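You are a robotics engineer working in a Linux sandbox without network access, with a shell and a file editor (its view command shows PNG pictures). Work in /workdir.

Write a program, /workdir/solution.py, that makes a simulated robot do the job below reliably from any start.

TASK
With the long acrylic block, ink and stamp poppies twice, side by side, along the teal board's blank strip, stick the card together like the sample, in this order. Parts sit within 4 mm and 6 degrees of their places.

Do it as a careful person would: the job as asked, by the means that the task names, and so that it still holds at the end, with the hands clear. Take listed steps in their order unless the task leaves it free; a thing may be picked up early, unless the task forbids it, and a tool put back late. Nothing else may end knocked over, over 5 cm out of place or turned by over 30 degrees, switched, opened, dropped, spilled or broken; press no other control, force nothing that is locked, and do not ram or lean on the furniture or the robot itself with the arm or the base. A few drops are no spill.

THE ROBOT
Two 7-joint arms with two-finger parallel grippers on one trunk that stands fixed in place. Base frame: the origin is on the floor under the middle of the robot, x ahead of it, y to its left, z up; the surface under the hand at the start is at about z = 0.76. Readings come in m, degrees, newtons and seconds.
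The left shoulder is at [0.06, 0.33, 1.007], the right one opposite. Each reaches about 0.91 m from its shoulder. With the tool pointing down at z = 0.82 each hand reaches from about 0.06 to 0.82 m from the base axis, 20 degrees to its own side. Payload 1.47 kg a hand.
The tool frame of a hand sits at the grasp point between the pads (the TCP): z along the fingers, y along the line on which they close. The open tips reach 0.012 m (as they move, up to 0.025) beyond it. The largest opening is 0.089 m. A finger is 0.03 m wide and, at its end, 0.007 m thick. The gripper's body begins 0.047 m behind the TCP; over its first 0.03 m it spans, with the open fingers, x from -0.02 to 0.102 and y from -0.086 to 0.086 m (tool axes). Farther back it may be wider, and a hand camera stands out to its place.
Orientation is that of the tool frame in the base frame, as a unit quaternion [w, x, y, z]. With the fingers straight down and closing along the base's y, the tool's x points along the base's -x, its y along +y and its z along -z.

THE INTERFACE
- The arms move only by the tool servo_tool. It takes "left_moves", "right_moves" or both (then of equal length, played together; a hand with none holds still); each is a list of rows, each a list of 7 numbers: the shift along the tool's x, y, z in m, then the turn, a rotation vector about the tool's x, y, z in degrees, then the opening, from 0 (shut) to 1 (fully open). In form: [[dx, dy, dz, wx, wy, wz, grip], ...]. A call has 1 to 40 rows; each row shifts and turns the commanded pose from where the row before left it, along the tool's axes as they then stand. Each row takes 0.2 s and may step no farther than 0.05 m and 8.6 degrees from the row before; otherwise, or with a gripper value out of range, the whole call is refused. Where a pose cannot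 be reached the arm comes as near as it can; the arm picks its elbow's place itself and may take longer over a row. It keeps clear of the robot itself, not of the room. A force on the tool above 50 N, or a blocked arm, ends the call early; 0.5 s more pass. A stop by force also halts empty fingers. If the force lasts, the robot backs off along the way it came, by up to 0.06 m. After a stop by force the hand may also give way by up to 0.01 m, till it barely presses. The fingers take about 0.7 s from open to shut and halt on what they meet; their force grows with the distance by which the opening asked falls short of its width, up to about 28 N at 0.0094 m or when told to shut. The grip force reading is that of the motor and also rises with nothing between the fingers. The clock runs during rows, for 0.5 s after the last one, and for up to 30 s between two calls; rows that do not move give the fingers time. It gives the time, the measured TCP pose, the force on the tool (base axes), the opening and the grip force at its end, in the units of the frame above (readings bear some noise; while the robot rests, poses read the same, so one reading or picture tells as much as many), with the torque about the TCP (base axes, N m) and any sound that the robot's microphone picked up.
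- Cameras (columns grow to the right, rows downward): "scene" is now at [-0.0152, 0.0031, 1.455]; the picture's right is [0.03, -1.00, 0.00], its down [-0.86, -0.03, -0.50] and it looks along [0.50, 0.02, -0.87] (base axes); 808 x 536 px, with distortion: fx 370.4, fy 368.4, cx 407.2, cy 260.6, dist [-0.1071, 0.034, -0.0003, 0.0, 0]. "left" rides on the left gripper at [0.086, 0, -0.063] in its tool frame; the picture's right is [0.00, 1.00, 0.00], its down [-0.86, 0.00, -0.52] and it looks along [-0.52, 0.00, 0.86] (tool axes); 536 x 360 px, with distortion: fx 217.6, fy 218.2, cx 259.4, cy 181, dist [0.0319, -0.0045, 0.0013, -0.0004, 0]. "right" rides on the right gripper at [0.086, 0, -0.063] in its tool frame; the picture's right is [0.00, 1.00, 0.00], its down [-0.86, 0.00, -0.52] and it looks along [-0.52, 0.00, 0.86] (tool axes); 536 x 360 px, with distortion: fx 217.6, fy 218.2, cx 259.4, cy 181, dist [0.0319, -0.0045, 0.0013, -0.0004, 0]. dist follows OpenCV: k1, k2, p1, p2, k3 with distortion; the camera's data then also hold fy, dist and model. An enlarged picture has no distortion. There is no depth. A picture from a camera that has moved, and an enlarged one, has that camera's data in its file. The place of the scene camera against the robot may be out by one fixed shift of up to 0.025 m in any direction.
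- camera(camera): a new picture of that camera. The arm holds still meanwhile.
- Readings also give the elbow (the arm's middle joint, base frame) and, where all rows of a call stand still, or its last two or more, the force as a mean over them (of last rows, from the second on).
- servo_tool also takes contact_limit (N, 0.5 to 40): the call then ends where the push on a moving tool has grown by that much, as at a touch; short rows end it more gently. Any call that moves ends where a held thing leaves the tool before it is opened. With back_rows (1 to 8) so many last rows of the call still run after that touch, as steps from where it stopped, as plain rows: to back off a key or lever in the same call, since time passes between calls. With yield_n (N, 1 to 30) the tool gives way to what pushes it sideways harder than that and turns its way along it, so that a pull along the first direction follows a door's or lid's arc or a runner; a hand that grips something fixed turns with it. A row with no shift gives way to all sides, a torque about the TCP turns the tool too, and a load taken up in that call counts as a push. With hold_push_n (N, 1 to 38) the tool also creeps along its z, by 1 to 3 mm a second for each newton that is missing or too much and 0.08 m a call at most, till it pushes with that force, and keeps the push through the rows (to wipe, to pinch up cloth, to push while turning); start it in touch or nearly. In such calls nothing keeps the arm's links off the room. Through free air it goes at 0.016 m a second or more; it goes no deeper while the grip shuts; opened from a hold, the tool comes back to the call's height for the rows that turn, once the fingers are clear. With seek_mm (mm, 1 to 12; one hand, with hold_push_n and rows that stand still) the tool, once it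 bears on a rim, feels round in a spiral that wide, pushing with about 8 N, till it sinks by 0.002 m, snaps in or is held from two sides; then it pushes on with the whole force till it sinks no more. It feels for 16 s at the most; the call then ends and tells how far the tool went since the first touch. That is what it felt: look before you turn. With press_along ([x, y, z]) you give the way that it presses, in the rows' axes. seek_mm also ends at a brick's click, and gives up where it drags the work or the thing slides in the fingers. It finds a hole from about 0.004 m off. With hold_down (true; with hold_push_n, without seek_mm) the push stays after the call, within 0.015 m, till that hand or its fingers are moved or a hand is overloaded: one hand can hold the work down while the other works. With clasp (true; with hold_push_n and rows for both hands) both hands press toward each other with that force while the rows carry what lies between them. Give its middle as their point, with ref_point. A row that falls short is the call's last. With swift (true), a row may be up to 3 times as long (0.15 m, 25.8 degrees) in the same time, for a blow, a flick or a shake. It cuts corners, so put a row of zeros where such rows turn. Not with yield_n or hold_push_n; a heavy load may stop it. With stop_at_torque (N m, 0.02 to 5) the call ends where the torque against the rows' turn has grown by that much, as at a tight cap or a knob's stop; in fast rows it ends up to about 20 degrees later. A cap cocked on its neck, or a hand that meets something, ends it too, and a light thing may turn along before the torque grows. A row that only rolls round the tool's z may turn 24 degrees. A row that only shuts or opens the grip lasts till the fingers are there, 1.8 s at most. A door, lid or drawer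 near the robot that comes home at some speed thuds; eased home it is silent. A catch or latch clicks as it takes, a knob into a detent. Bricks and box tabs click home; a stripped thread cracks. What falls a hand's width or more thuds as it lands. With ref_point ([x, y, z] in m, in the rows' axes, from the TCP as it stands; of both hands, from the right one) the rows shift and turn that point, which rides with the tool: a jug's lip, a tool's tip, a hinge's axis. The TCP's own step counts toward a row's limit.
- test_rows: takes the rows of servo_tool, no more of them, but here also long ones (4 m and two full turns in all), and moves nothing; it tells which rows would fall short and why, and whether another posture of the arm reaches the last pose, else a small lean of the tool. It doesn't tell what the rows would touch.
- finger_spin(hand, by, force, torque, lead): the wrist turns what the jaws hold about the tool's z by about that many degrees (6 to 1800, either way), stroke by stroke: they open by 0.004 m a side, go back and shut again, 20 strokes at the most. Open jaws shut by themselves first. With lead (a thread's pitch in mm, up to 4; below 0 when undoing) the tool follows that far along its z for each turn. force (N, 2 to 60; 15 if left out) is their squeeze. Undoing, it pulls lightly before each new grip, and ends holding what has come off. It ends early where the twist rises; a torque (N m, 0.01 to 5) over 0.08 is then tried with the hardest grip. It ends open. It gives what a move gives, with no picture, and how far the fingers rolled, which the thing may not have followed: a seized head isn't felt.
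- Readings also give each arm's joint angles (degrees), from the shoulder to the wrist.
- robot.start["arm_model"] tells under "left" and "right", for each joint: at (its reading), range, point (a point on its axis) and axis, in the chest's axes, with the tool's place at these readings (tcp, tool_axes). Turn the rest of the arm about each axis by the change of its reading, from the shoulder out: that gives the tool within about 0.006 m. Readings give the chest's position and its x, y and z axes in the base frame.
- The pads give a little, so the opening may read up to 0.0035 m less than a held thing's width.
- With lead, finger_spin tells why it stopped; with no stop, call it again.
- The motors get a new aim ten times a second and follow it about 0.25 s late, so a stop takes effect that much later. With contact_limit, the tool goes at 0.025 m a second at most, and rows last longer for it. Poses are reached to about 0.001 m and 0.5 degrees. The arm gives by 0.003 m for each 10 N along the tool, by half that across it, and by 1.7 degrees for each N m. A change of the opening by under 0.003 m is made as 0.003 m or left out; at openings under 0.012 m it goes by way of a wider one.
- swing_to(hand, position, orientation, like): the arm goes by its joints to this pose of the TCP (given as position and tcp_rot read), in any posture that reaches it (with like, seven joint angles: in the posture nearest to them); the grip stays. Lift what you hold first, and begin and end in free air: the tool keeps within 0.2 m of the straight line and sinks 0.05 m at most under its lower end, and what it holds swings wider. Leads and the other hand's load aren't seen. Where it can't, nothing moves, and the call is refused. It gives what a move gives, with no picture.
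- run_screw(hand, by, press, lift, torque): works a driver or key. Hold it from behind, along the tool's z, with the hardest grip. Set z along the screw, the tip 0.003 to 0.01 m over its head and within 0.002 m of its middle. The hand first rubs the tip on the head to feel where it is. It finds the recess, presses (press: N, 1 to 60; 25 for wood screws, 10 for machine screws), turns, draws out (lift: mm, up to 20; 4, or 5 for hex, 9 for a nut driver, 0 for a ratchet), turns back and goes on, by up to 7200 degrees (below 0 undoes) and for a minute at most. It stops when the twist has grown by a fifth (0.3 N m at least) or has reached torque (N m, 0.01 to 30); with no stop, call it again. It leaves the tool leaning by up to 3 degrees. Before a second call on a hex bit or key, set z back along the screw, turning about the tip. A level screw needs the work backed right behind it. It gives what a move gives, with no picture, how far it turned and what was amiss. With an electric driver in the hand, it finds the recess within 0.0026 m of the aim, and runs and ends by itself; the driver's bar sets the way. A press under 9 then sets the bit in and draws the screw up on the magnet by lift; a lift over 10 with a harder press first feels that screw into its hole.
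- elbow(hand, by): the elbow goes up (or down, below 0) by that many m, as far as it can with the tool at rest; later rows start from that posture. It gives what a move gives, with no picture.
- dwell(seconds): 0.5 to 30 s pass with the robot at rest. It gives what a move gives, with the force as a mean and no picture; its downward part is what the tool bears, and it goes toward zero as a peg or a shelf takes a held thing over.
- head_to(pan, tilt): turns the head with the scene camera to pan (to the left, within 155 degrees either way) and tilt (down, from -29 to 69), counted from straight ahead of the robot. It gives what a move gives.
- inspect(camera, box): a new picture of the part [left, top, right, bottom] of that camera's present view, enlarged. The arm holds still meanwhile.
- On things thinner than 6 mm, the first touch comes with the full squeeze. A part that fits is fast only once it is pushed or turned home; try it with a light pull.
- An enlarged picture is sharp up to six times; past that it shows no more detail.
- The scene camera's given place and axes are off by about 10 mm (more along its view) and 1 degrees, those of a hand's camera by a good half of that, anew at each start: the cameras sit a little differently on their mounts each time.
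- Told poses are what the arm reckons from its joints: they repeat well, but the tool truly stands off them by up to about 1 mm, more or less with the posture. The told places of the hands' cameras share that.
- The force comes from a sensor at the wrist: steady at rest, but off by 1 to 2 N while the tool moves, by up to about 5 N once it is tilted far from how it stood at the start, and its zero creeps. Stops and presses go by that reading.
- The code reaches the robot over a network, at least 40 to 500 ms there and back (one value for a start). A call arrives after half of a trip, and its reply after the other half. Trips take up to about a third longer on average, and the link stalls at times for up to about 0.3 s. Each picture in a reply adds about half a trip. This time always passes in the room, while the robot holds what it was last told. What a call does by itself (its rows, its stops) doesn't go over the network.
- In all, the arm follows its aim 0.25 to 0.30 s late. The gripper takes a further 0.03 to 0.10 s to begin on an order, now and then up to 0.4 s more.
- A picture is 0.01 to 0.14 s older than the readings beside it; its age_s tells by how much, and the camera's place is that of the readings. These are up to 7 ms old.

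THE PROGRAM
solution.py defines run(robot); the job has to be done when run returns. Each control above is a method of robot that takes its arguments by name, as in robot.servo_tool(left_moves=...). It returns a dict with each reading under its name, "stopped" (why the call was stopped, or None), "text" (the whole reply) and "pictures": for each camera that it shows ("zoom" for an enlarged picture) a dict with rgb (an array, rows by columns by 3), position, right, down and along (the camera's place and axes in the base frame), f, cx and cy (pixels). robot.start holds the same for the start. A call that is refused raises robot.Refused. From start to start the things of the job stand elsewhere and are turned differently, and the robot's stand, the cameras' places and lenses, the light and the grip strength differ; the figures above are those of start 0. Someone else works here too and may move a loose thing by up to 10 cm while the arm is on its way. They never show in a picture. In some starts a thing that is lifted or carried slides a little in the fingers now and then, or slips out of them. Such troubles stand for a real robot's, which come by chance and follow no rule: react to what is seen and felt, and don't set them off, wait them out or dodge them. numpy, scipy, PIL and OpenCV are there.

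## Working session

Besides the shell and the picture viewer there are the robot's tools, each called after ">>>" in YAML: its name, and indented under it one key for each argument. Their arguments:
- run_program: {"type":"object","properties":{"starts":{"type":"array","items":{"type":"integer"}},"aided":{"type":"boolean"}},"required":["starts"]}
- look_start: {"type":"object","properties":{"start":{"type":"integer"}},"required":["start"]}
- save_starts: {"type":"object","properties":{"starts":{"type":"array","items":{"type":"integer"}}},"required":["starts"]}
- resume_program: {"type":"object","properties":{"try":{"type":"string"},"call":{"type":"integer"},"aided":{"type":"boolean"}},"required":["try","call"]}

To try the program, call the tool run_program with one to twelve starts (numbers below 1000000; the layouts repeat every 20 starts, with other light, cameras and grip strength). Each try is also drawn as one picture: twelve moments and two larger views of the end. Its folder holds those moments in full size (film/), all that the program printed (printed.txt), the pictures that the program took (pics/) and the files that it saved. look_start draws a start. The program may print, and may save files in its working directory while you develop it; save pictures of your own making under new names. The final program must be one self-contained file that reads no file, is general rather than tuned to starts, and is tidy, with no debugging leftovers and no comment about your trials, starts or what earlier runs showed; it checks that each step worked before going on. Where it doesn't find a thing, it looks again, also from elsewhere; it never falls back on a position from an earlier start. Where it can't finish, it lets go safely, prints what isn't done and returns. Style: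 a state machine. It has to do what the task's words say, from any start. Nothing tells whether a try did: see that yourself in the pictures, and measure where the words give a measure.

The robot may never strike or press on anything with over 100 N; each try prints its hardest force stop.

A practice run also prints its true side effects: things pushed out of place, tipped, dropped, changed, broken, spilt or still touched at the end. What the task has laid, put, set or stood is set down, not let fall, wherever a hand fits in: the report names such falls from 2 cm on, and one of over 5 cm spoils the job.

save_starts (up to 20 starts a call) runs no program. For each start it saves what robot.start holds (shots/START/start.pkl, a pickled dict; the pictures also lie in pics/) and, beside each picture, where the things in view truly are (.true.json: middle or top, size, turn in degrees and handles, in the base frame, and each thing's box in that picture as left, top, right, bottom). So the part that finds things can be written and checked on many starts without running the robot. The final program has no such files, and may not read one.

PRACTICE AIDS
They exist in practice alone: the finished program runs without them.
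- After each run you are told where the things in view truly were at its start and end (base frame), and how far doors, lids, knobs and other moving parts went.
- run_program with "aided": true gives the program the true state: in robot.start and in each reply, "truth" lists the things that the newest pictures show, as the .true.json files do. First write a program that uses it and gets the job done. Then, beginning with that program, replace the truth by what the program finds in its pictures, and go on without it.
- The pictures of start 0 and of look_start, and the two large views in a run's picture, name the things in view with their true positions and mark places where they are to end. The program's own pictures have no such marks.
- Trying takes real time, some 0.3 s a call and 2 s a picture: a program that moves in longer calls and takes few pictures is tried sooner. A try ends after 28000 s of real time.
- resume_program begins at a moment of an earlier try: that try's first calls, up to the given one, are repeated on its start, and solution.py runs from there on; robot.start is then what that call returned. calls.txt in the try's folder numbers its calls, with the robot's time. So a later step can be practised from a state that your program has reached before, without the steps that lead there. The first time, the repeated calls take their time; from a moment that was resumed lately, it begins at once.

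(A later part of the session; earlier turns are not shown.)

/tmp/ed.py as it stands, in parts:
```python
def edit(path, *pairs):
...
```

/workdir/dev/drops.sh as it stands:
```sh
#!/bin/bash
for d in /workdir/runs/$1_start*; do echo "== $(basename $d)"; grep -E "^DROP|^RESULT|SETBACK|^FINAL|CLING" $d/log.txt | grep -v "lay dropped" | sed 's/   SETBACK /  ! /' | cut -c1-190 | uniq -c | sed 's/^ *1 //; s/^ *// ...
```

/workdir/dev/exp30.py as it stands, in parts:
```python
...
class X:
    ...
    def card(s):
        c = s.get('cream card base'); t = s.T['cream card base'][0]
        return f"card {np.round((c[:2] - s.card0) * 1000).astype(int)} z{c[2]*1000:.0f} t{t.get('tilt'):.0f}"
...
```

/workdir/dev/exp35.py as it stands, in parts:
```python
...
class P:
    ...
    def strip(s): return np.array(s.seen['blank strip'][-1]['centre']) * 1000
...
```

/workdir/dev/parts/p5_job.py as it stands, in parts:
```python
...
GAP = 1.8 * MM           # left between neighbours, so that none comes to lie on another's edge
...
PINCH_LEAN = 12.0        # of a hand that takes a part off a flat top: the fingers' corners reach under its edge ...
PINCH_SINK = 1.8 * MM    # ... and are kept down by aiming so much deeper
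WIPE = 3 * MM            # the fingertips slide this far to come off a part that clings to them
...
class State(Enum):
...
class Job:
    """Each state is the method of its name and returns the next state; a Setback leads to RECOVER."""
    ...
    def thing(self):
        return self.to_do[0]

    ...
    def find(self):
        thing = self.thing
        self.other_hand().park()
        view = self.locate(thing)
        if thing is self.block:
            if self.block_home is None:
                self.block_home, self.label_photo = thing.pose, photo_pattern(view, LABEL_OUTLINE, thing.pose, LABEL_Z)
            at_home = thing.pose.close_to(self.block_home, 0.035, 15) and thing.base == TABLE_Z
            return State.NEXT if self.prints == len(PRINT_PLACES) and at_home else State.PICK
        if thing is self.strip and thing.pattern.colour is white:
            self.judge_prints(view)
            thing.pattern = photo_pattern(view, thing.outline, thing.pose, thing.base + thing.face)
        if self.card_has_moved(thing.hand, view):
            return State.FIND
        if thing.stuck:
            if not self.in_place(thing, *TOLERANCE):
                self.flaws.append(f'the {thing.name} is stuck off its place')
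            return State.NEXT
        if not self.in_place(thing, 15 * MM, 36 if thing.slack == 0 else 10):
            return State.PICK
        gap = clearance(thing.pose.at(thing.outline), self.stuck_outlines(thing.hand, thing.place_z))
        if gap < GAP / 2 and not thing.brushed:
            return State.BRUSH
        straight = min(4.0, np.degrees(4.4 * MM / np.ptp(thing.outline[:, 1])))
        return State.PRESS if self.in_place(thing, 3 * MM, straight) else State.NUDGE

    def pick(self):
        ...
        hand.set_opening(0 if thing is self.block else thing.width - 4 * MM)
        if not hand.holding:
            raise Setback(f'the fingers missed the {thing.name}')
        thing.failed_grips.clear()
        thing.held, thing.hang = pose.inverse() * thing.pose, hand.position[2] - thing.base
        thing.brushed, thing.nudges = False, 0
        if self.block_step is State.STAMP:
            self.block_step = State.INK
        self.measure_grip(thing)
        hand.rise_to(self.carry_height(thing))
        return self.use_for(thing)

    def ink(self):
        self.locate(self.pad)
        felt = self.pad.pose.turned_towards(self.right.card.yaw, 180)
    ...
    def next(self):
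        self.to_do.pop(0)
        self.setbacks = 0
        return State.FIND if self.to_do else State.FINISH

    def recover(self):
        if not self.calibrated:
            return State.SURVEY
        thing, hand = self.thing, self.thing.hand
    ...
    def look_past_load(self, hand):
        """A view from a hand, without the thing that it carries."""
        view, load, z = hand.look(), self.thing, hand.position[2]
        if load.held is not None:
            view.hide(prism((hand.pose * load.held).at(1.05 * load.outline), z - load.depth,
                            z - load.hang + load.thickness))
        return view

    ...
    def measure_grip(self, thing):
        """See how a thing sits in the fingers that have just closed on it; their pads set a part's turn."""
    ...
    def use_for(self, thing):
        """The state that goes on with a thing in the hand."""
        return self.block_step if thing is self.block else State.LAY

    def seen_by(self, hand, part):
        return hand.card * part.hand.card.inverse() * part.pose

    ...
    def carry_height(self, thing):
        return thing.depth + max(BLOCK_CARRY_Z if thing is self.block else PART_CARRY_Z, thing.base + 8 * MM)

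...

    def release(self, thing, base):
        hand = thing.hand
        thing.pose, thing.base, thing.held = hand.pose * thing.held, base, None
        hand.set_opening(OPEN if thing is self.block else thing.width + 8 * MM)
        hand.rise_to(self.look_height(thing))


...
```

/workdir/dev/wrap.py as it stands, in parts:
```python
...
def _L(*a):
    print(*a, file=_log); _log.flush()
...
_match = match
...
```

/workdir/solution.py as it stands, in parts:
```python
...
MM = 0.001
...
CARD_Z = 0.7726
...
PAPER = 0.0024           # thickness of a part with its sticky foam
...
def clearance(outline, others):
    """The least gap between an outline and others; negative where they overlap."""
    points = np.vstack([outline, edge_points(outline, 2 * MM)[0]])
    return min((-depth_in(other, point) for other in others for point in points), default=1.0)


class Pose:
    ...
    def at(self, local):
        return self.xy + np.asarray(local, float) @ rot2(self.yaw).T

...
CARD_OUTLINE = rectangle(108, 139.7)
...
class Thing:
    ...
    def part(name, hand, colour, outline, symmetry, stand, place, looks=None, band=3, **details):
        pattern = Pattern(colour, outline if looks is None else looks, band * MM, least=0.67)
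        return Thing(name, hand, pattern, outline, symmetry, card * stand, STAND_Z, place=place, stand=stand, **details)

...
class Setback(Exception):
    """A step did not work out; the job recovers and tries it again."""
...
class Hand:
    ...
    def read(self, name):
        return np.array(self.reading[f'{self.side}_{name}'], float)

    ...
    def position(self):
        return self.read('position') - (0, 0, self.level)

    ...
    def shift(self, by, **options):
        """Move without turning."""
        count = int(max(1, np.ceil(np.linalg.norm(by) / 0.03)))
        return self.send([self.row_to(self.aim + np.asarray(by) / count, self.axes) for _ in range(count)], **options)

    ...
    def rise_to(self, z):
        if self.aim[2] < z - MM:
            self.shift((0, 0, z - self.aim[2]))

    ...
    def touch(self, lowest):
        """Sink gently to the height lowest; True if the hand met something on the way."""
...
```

View /tmp/a.png

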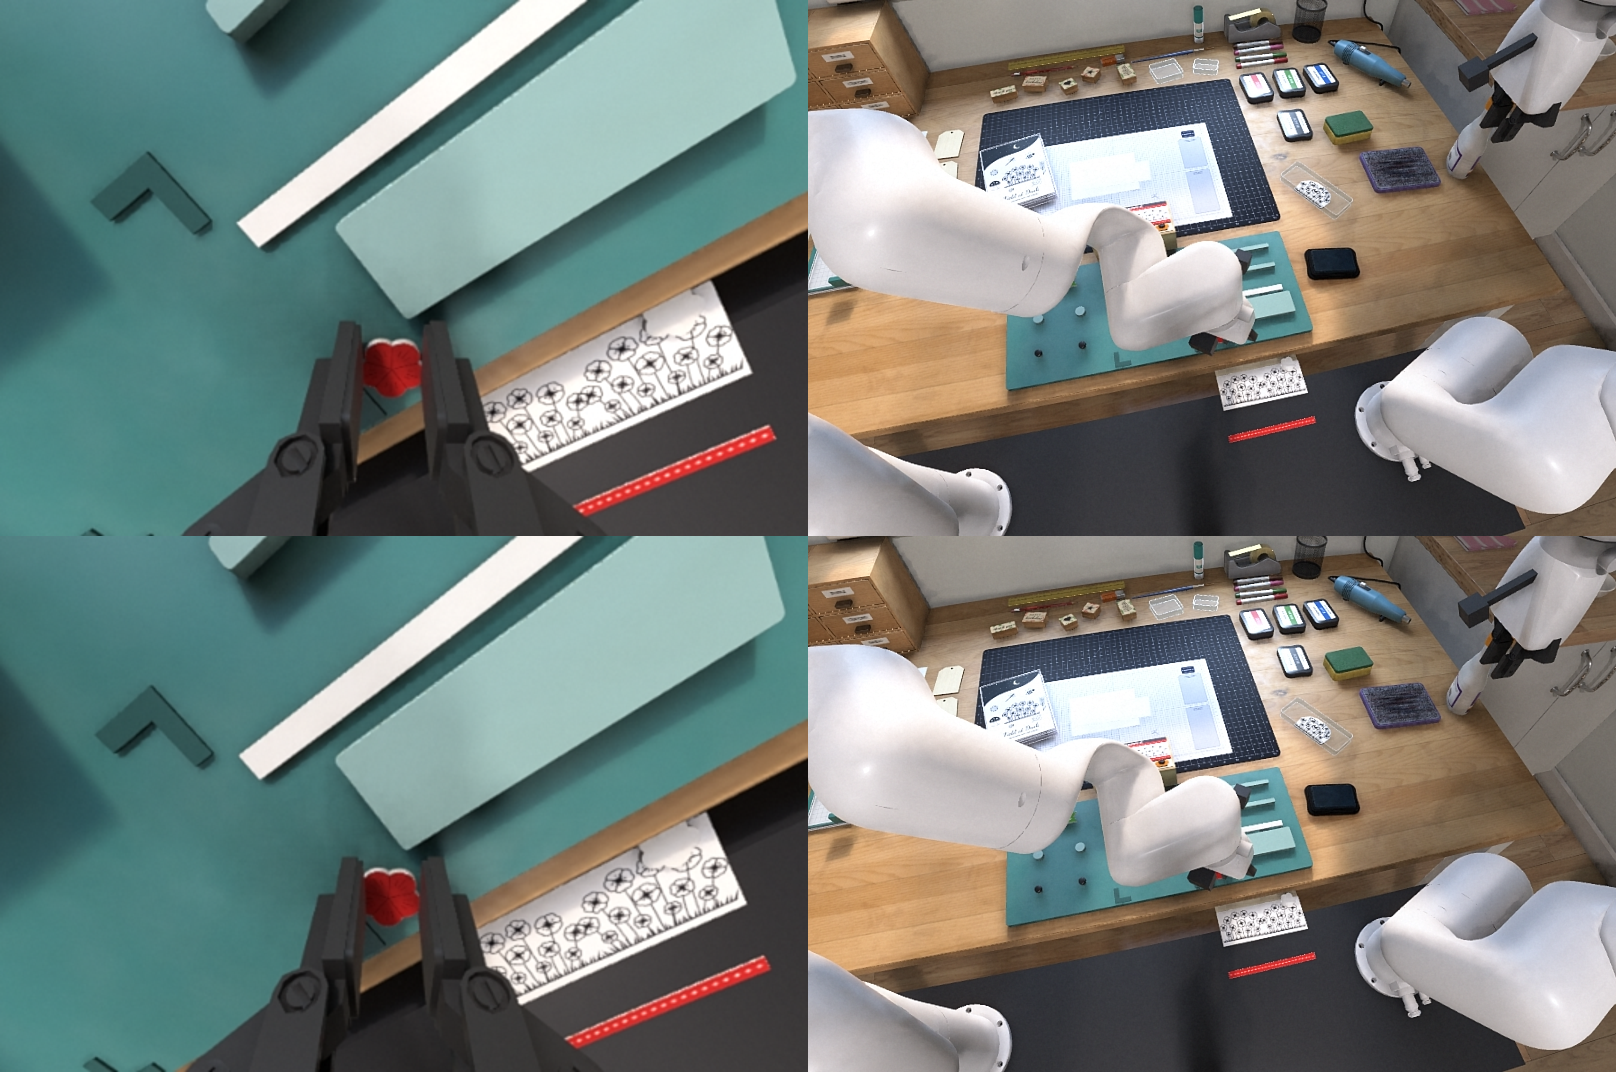

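```bash
cd /workdir; for d in runs/079_start* runs/080_start*; do echo == $d; cut -c1-170 $d/exp.txt | head -30; done; sed -n '/    def best_grip/,/    def aim_for/p' dev/parts/p5_job.py
```

```text
== runs/079_start13
red pape s0.0 LOST close F0 2.1 -> [-1.  0.  0.]
red pape s0.6 LOST close F0 1.4 -> [1. 0. 0.]
red pape s1.2 LOST close F0 0.5 -> [0. 0. 0.]
red pape s0.6b8 LOST close F0 1.1 -> [-1.  0.  0.]
red pape s1.8 LOST close F0 1.2 -> [1. 0. 0.]
red pape s0.0 LOST close F0 1.5 -> [-1.  0.  0.]
red pape s0.6 LOST close F0 1.3 -> [0. 0. 0.]
red pape s1.2 LOST close F0 0.6 -> [1. 0. 0.]
red pape s0.6b8 LOST close F0 1.0 -> [0. 0. 0.]
red pape s1.8 LOST close F0 0.8 -> [0. 0. 0.]
red pape s0.0 LOST close F0 1.1 -> [-1.  0.  0.]
red pape s0.6 LOST close F0 0.0 -> [0. 0. 0.]
red pape s1.2 LOST lift F0 1.0 gap 19.6 gf 0.1 up 0 t0 strip [0. 0. 0.] -> [0. 0. 0.]
red pape s0.6b8 LOST lift F0 0.6 gap 20.5 gf 0.0 up 0 t0 strip [0. 0. 0.] -> [0. 0. 0.]
red pape s1.8 LOST close F0 0.7 -> [1. 0. 0.]
green ba s0.0 LOST close F0 1.0 gap 20.0 gf 17.3 up 6 t0 strip [0. 0. 5.] CLING -> [-1. -1.  1.]
green ba s0.6 LOST close F0 0.6 gap 20.0 gf 16.7 up 6 t1 strip [0. 0. 5.] CLING -> [1. 0. 0.]
green ba s1.2 LOST close F0 0.3 gap 20.0 gf 17.9 up 5 t1 strip [-1.  0.  5.] CLING -> [-1.  0.  0.]
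green ba s0.6b8 LOST close F0 0.7 gap 20.0 gf 17.9 up 5 t1 strip [1. 0. 4.] CLING -> [0. 0. 0.]
green ba s1.8 OK   F0 1.1 gap 20.0 gf 17.7 up 6 t1 strip [1. 0. 0.] -> [1. 1. 0.]
green ba s0.0 LOST close F0 0.9 gap 20.0 gf 17.5 up 6 t1 strip [0. 0. 5.] CLING -> [ 0. -1.  0.]
green ba s0.6 LOST close F0 1.3 gap 20.0 gf 17.5 up 6 t1 strip [0. 1. 5.] CLING -> [-1.  1. -1.]
green ba s1.2 LOST close F0 1.0 gap 20.0 gf 17.1 up 5 t0 strip [0. 0. 5.] CLING -> [1. 0. 0.]
green ba s0.6b8 OK   F0 0.7 gap 20.0 gf 15.3 up 6 t0 strip [-1.  0.  0.] -> [0. 0. 0.]
green ba s1.8 OK   F0 0.8 gap 20.0 gf 18.1 up 6 t0 strip [0. 0. 0.] -> [ 0. -1.  0.]
green ba s0.0 LOST close F0 1.1 gap 20.0 gf 16.2 up 6 t1 strip [0. 1. 5.] CLING -> [3. 1. 1.]
green ba s0.6 LOST close F0 0.3 gap 20.0 gf 18.8 up 6 t1 strip [-1.  0.  5.] CLING -> [4. 0. 0.]
== runs/079_start18
red pape s0.0 LOST lift F0 0.6 gap 20.4 gf 0.1 up 0 t0 strip [0. 0. 0.] -> [0. 0. 0.]
red pape s0.6 LOST close F0 0.3 -> [0. 0. 0.]
red pape s1.2 LOST close F0 1.1 -> [0. 0. 0.]
red pape s0.6b8 LOST lift F0 0.7 gap 19.6 gf 0.0 up 0 t0 strip [0. 0. 0.] -> [0. 0. 0.]
red pape s1.8 LOST close F0 0.9 -> [0. 0. 0.]
red pape s0.0 LOST lift F0 1.6 gap 20.9 gf 0.1 up 0 t0 strip [0. 0. 0.] -> [0. 0. 0.]
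red pape s0.6 LOST lift F0 0.3 gap 19.6 gf 0.1 up 0 t0 strip [0. 0. 0.] -> [0. 0. 0.]
red pape s1.2 LOST close F0 0.5 -> [0. 0. 0.]
red pape s0.6b8 LOST lift F0 0.8 gap 18.8 gf 0.0 up 0 t0 strip [0. 0. 0.] -> [0. 0. 0.]
red pape s1.8 LOST close F0 0.8 -> [0. 0. 0.]
red pape s0.0 LOST lift F0 0.7 gap 19.6 gf 0.1 up 0 t0 strip [0. 0. 0.] -> [0. 0. 0.]
red pape s0.6 LOST lift F0 0.9 gap 20.4 gf 0.1 up 0 t0 strip [0. 0. 0.] -> [0. 0. 0.]
red pape s1.2 LOST close F0 0.7 -> [0. 0. 0.]
red pape s0.6b8 LOST lift F0 0.8 gap 19.6 gf 0.0 up 0 t0 strip [0. 0. 0.] -> [0. 0. 0.]
red pape s1.8 LOST close F0 0.9 -> [0. 0. 0.]
green ba s0.0 LOST close F0 0.5 gap 20.0 gf 17.2 up 6 t0 strip [1. 0. 5.] CLING -> [5. 0. 1.]
== runs/079_start6
red pape s0.0 LOST close F0 1.1 -> [0. 0. 0.]
red pape s0.6 LOST lift F0 1.3 gap 19.9 gf 0.1 up 0 t0 strip [0. 0. 0.] -> [0. 0. 0.]
red pape s1.2 LOST close F0 1.6 -> [1. 0. 0.]
red pape s0.6b8 LOST lift F0 1.3 gap 20.7 gf 0.1 up 0 t0 strip [-1.  0.  0.] -> [-1.  0.  0.]
red pape s1.8 LOST close F0 1.4 -> [1. 0. 0.]
red pape s0.0 LOST close F0 1.1 -> [0. 0. 0.]
red pape s0.6 LOST lift F0 1.4 gap 19.6 gf 0.1 up 0 t0 strip [ 0. -1.  0.] -> [ 0. -1.  0.]
red pape s1.2 LOST close F0 2.3 -> [0. 0. 0.]
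red pape s0.6b8 LOST lift F0 1.6 gap 19.9 gf 0.1 up 0 t0 strip [0. 0. 0.] -> [0. 0. 0.]
red pape s1.8 LOST close F0 1.5 -> [0. 0. 0.]
red pape s0.0 LOST lift F0 1.4 gap 20.3 gf 0.1 up 0 t0 strip [0. 0. 0.] -> [0. 0. 0.]
red pape s0.6 LOST close F0 0.7 -> [0. 0. 0.]
red pape s1.2 LOST close F0 1.1 -> [0. 0. 0.]
red pape s0.6b8 LOST close F0 1.9 -> [0. 0. 0.]
red pape s1.8 LOST close F0 0.5 -> [0. 0. 0.]
green ba s0.0 OK   F0 2.0 gap 19.9 gf 16.5 up 6 t0 strip [0. 0. 0.] -> [0. 0. 0.]
green ba s0.6 LOST close F0 2.0 gap 19.9 gf 17.5 up 6 t0 strip [0. 0. 5.] CLING -> [0. 0. 0.]
green ba s1.2 LOST close F0 2.0 gap 19.9 gf 16.2 up 6 t0 strip [0. 0. 4.] CLING -> [0. 0. 0.]
green ba s0.6b8 OK   F0 1.8 gap 19.9 gf 15.6 up 5 t1 strip [0. 0. 0.] -> [0. 0. 0.]
green ba s1.8 OK   F0 1.3 gap 19.9 gf 17.6 up 6 t0 strip [0. 1. 0.] -> [0. 0. 0.]
green ba s0.0 LOST close F0 1.4 gap 19.9 gf 17.9 up 6 t0 strip [1. 0. 5.] CLING -> [0. 0. 1.]
green ba s0.6 LOST close F0 1.1 gap 19.9 gf 16.6 up 5 t0 strip [0. 0. 4.] CLING -> [ 0.  0. -1.]
green ba s1.2 OK   F0 2.3 gap 19.9 gf 15.4 up 6 t0 strip [0. 0. 0.] -> [0. 0. 0.]
green ba s0.6b8 LOST close F0 0.3 gap 19.9 gf 17.6 up 6 t0 strip [-1.  0.  5.] CLING -> [-1.  0.  0.]
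green ba s1.8 OK   F0 1.3 gap 19.9 gf 17.6 up 6 t0 strip [0. 1. 0.] -> [0. 1. 0.]
green ba s0.0 LOST close F0 1.0 gap 19.9 gf 17.0 up 5 t0 strip [ 0. -1.  5.] CLING -> [ 1. -1.  0.]
green ba s0.6 OK   F0 2.0 gap 19.9 gf 17.3 up 5 t0 strip [0. 0. 0.] -> [0. 0. 0.]
green ba s1.2 OK   F0 1.7 gap 19.9 gf 17.2 up 5 t0 strip [0. 1. 0.] -> [-1.  1.  0.]
green ba s0.6b8 OK   F0 0.3 gap 19.9 gf 18.1 up 5 t0 strip [0. 0. 0.] -> [0. 0. 0.]
green ba s1.8 OK   F0 1.8 gap 19.9 gf 18.6 up 6 t2 strip [ 0. -1.  0.] -> [0. 0. 0.]
== runs/080_start13
red pape slide OK   F0 0.7 F1 4.5 Fs 0.5 gap 24.0 gf 17.7 up 6 t0 strip [-3. -1.  0.] -> [-3. -1.  0.]
red pape twist OK   F0 0.8 F1 5.0 gap 24.0 gf 16.3 up 6 t1 strip [-2.  1.  0.] -> [-2.  1.  0.]
red pape s0slide OK   F0 0.4 F1 0.0 Fs 0.3 gap 24.0 gf 18.6 up 6 t0 strip [ 0. -1.  0.] -> [ 0. -1.  0.]
red pape s2.7 OK   F0 0.6 F1 5.8 gap 24.0 gf 17.7 up 6 t0 strip [0. 1. 0.] -> [1. 1. 0.]
red pape s1.8 LOST free F0 0.8 F1 4.9 gap 24.0 gf 17.7 up 6 t0 strip [-1.  0.  5.] CLING -> [0. 0. 0.]
red pape slide OK   F0 1.0 F1 4.3 Fs 0.4 gap 24.0 gf 17.2 up 5 t0 strip [0. 0. 0.] -> [0. 0. 0.]
red pape twist OK   F0 1.2 F1 5.3 gap 24.0 gf 17.3 up 6 t1 strip [0. 0. 0.] -> [ 0. -1.  0.]
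red pape s0slide OK   F0 1.2 F1 -0.1 Fs 0.4 gap 24.0 gf 17.8 up 6 t0 strip [-1.  2.  0.] -> [-1.  2.  0.]
red pape s2.7 OK   F0 1.1 F1 5.8 gap 24.0 gf 15.8 up 5 t0 strip [0. 0. 0.] -> [0. 0. 0.]
red pape s1.8 OK   F0 0.9 F1 5.1 gap 24.0 gf 17.8 up 6 t0 strip [0. 0. 0.] -> [0. 0. 0.]
red pape slide OK   F0 0.5 F1 4.0 Fs 0.4 gap 24.0 gf 17.8 up 6 t0 strip [0. 0. 0.] -> [0. 0. 0.]
red pape twist OK   F0 0.8 F1 4.5 gap 24.0 gf 17.4 up 6 t1 strip [0. 0. 0.] -> [0. 0. 0.]
red pape s0slide OK   F0 0.9 F1 -0.1 Fs 0.3 gap 24.0 gf 18.4 up 5 t0 strip [0. 1. 0.] -> [0. 1. 0.]
red pape s2.7 OK   F0 1.2 F1 5.9 gap 24.0 gf 17.4 up 6 t0 strip [0. 0. 0.] -> [0. 0. 0.]
red pape s1.8 OK   F0 2.5 F1 6.1 gap 24.0 gf 17.2 up 5 t0 strip [0. 0. 0.] -> [0. 0. 0.]
green ba slide LOST free F0 0.2 F1 5.0 Fs 0.4 gap 20.0 gf 17.1 up 6 t0 strip [-1.  5.  5.] CLING -> [-1.  4.  0.]
== runs/080_start18
red pape slide OK   F0 0.5 F1 3.8 Fs 0.2 gap 23.9 gf 16.2 up 5 t0 strip [0. 0. 0.] -> [0. 0. 0.]
red pape twist OK   F0 0.3 F1 4.0 gap 23.9 gf 17.9 up 6 t1 strip [0. 0. 0.] -> [0. 0. 0.]
red pape s0slide OK   F0 0.6 F1 -0.5 Fs 0.3 gap 23.9 gf 18.5 up 6 t0 strip [0. 1. 0.] -> [0. 1. 0.]
red pape s2.7 OK   F0 0.7 F1 5.7 gap 23.9 gf 18.0 up 6 t0 strip [0. 0. 0.] -> [0. 0. 0.]
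red pape s1.8 OK   F0 1.2 F1 4.8 gap 23.9 gf 16.7 up 5 t0 strip [0. 0. 0.] -> [0. 0. 0.]
red pape slide OK   F0 0.8 F1 3.9 Fs 0.3 gap 23.9 gf 18.6 up 5 t0 strip [-1.  1.  0.] -> [-1.  1.  0.]
red pape twist OK   F0 1.3 F1 4.6 gap 23.9 gf 17.0 up 6 t0 strip [ 1. -1.  0.] -> [ 1. -1.  0.]
red pape s0slide OK   F0 1.1 F1 0.2 Fs 0.6 gap 23.9 gf 17.8 up 6 t0 strip [-1.  3.  0.] -> [-1.  3.  0.]
red pape s2.7 OK   F0 1.4 F1 6.3 gap 23.9 gf 18.4 up 6 t0 strip [0. 0. 0.] -> [0. 0. 0.]
red pape s1.8 OK   F0 1.4 F1 5.7 gap 23.9 gf 16.1 up 6 t0 strip [0. 0. 0.] -> [0. 0. 0.]
red pape slide OK   F0 0.3 F1 4.3 Fs 0.3 gap 23.9 gf 16.7 up 6 t0 strip [0. 0. 0.] -> [0. 0. 0.]
red pape twist OK   F0 1.0 F1 4.7 gap 23.9 gf 16.3 up 5 t1 strip [ 0. -1.  0.] -> [ 0. -1.  0.]
red pape s0slide OK   F0 0.4 F1 -0.2 Fs 0.6 gap 23.9 gf 18.2 up 6 t0 strip [-1.  3.  0.] -> [-1.  3.  0.]
red pape s2.7 OK   F0 0.5 F1 4.9 gap 23.9 gf 16.8 up 6 t0 strip [0. 0. 0.] -> [0. 0. 0.]
red pape s1.8 OK   F0 1.3 F1 4.0 gap 23.9 gf 16.9 up 6 t0 strip [0. 0. 0.] -> [0. 0. 0.]
green ba slide OK   F0 -0.4 F1 4.8 Fs 0.5 gap 20.0 gf 17.5 up 6 t0 strip [ 0. -1.  0.] -> [ 0. -1.  0.]
green ba twist OK   F0 2.2 F1 5.1 gap 20.0 gf 17.1 up 5 t0 strip [0. 1. 0.] -> [0. 0. 0.]
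green ba s0slide LOST free F0 1.3 F1 0.6 Fs 4.2 gap 20.0 gf 16.4 up 5 t1 strip [0. 4. 4.] CLING -> [1. 4. 0.]
== runs/080_start6
red pape slide LOST free F0 0.6 F1 4.4 Fs 0.1 gap 23.9 gf 16.5 up 6 t0 strip [-3.  3.  6.] CLING -> [-3.  3.  0.]
red pape twist OK   F0 1.5 F1 5.0 gap 23.9 gf 16.6 up 5 t0 strip [-3.  1.  0.] -> [-3.  1.  0.]
red pape s0slide OK   F0 0.5 F1 -0.3 Fs 0.4 gap 23.9 gf 18.8 up 6 t0 strip [0. 0. 0.] -> [0. 0. 0.]
red pape s2.7 OK   F0 2.4 F1 7.8 gap 23.9 gf 18.0 up 6 t0 strip [0. 0. 0.] -> [0. 0. 0.]
red pape s1.8 LOST free F0 1.6 F1 5.5 gap 23.9 gf 17.9 up 5 t0 strip [1. 0. 5.] CLING -> [1. 0. 0.]
red pape slide OK   F0 0.3 F1 4.5 Fs 0.1 gap 23.9 gf 16.6 up 5 t0 strip [0. 0. 0.] -> [0. 0. 0.]
red pape twist OK   F0 0.8 F1 5.7 gap 23.9 gf 17.0 up 6 t0 strip [0. 0. 0.] -> [0. 0. 0.]
red pape s0slide OK   F0 1.5 F1 0.0 Fs 0.4 gap 23.9 gf 18.1 up 5 t0 strip [0. 3. 0.] -> [0. 3. 0.]
red pape s2.7 OK   F0 0.6 F1 5.9 gap 23.9 gf 18.5 up 6 t0 strip [-1.  0.  0.] -> [-1.  0.  0.]
red pape s1.8 OK   F0 2.4 F1 5.4 gap 23.9 gf 17.5 up 6 t0 strip [0. 0. 0.] -> [0. 0. 0.]
red pape slide LOST free F0 0.5 F1 4.7 Fs 0.0 gap 23.9 gf 17.6 up 5 t0 strip [0. 0. 5.] CLING -> [ 0. -1.  0.]
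red pape twist OK   F0 3.1 F1 5.0 gap 23.9 gf 18.3 up 5 t1 strip [0. 1. 0.] -> [1. 1. 0.]
red pape s0slide OK   F0 2.6 F1 -0.5 Fs 0.1 gap 23.9 gf 18.0 up 6 t0 strip [0. 0. 0.] -> [0. 0. 0.]
red pape s2.7 OK   F0 0.4 F1 6.4 gap 23.9 gf 17.5 up 6 t0 strip [-1.  0.  0.] -> [-1.  0.  0.]
red pape s1.8 OK   F0 2.1 F1 5.6 gap 23.9 gf 17.1 up 5 t0 strip [0. 0. 0.] -> [0. 0. 0.]
green ba slide OK   F0 1.3 F1 5.1 Fs 0.0 gap 19.9 gf 18.1 up 6 t0 strip [0. 1. 0.] -> [0. 1. 0.]
green ba twist OK   F0 1.7 F1 6.7 gap 19.9 gf 17.8 up 6 t0 strip [0. 0. 0.] -> [0. 0. 0.]
green ba s0slide OK   F0 1.2 F1 -0.1 Fs 0.1 gap 19.9 gf 17.2 up 5 t0 strip [0. 0. 0.] -> [0. 0. 0.]
green ba s2.7 OK   F0 1.2 F1 9.0 gap 19.9 gf 18.7 up 6 t0 strip [0. 0. 0.] -> [0. 0. 0.]
green ba s1.8 LOST go F0 0.7 F1 5.9 gap 19.9 gf 17.9 up 6 t0 strip [1. 0. 0.] -> [1. 0. 0.]
tumbled [0.312, 0.011, 0.778]
    def best_grip(self, thing):
        """The hand's pose for taking a thing, and the room that its fingers have there."""
        hand = thing.hand
        others = [part for part in self.parts if part is not thing]
        in_the_way = [self.seen_by(hand, part).at(part.outline) for part in others
                      if part.base + part.face > thing.base + MM]
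        if thing.base < STAND_Z or thing.failed_grips:
            in_the_way += [(hand.card * part.stand).at((0.75, 0.9) * part.outline) for part in self.parts]
        if thing.base < BRACKET_Z - MM or thing.failed_grips:
            in_the_way += [hand.card.at(outline) for outline in BRACKET_OUTLINES]
        choices = []
        for grip in thing.grips():
            pose = (thing.pose * grip).turned_towards(162 * hand.sign, 360)
            if not 35 <= hand.sign * pose.yaw <= 290:
                continue
            room = self.finger_room(thing, pose, in_the_way)
            from_easel = clearance(pose.at(CAMERA_OUTLINE), [hand.card.at(EASEL_OUTLINE)])
            failures = sum(pose.close_to(failed, 12 * MM, 15) for failed in thing.failed_grips)
            merit = (min(room, MM) + 3 * min(from_easel, 6 * MM) - 2 * MM * failures
                     - 0.05 * np.linalg.norm(grip.xy) - 0.002 * MM * abs(pose.yaw - 90 * hand.sign))
            choices.append((merit, pose, room))
        return max(choices, key=lambda choice: choice[0])[1:]

    def aim_for(self, part):
```

```bash
cd /workdir/dev; cp -r parts parts_v77; PYTHONPATH=/workdir/dev python3 - <<'EOF'
from ed import edit
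edit('parts/p5_job.py',
("PINCH_SINK = 1.8 * MM ", "PINCH_SINK = 2.6 * MM "),
("""        self.measure_grip(thing)
        hand.rise_to(self.carry_height(thing))
        return self.use_for(thing)
""", """        self.measure_grip(thing)
        if pinch:
            self.lift_alone(thing)
        hand.rise_to(self.carry_height(thing))
        return self.use_for(thing)
"""),
("""    def release(self, thing, base):
""", """    def lift_alone(self, part):
        \"\"\"Lift a part gently off a flat top; put it down again if it is held fast or the card comes up with it.\"\"\"
        hand, low = part.hand, part.hand.position[2]
        held_fast = hand.shift((0, 0, self.carry_height(part) - hand.aim[2]), contact_limit=15.0)
        if held_fast or not self.card_stays(part, hand.position[2] - low):
            hand.touch(low - MM)
            self.release(part, part.base)
            if self.strip.stuck and self.strip not in self.to_do:
                self.to_do.insert(1, self.strip)     # it may have come loose
            raise Setback(f'the {part.name} does not come up alone')

    def card_stays(self, part, rise):
        \"\"\"With a part just lifted by rise: True unless the card or its strip is seen to have risen too.\"\"\"
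        hand = part.hand
        if clearance(part.pose.at(part.outline), [hand.card.at(CARD_OUTLINE)]) > 0:
            return True
        view = self.look_past_load(hand)
        layers = [(self.card_pattern, hand.card, CARD_Z)]
        if self.strip.stuck:
            layers.append((self.strip.pattern, self.seen_by(hand, self.strip), CARD_Z + PAPER))
        for pattern, pose, z in layers:
            resting, *lifted = (match(view, pattern, pose, z + share * rise, 4 * MM, 2)[1] for share in (0, 0.5, 1))
            if resting < max(lifted) - 0.02:
                return False
        return True

    def release(self, thing, base):
"""),
("""        self.to_do.pop(0)
        self.setbacks = 0
        return State.FIND if self.to_do else State.FINISH
""", """        self.to_do.pop(0)
        self.setbacks = 0
        if not self.to_do:
            return State.FINISH
        self.thing.stuck = False
        return State.FIND
"""),
("if gap < GAP / 2 and not thing.brushed:", "if gap < GAP / 2 and not thing.brushed and thing is not self.strip:"),
)
EOF
cat >> wrap.py <<'EOF'
if hasattr(Job, 'card_stays'):
    _cs = Job.card_stays
    def _c2(j, part, rise):
        global match
        m, qs = match, []
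        def spy(*a):
            r = _match(*a); qs.append(round(r[1], 2)); return r
        match = spy
        try: r = _cs(j, part, rise)
        finally: match = m
        if qs:
            T = j.robot._r.camera(camera=part.hand.side).get('truth', [])
            _L(f'STAYS {r} rise {rise*1000:.0f} {qs}', [(t['name'][:5], round(t['centre'][2]*1000), round(t['tilt'])) for t in T if t['name'] in ('cream card base', 'blank strip')])
        return r
    Job.card_stays = _c2
EOF
sed -i 's/\^DROP|\^RESULT/^DROP|^STAYS|^RESULT/' drops.sh
./build.sh; (echo 'SEED = 3; LOW = 0.1; DROP = lambda t: t.thickness == PAPER'; cat droptest2.py) >> ../solution.py; python3 -c "import ast;ast.parse(open('../solution.py').read())"
```

```text
1428 sol.py
```

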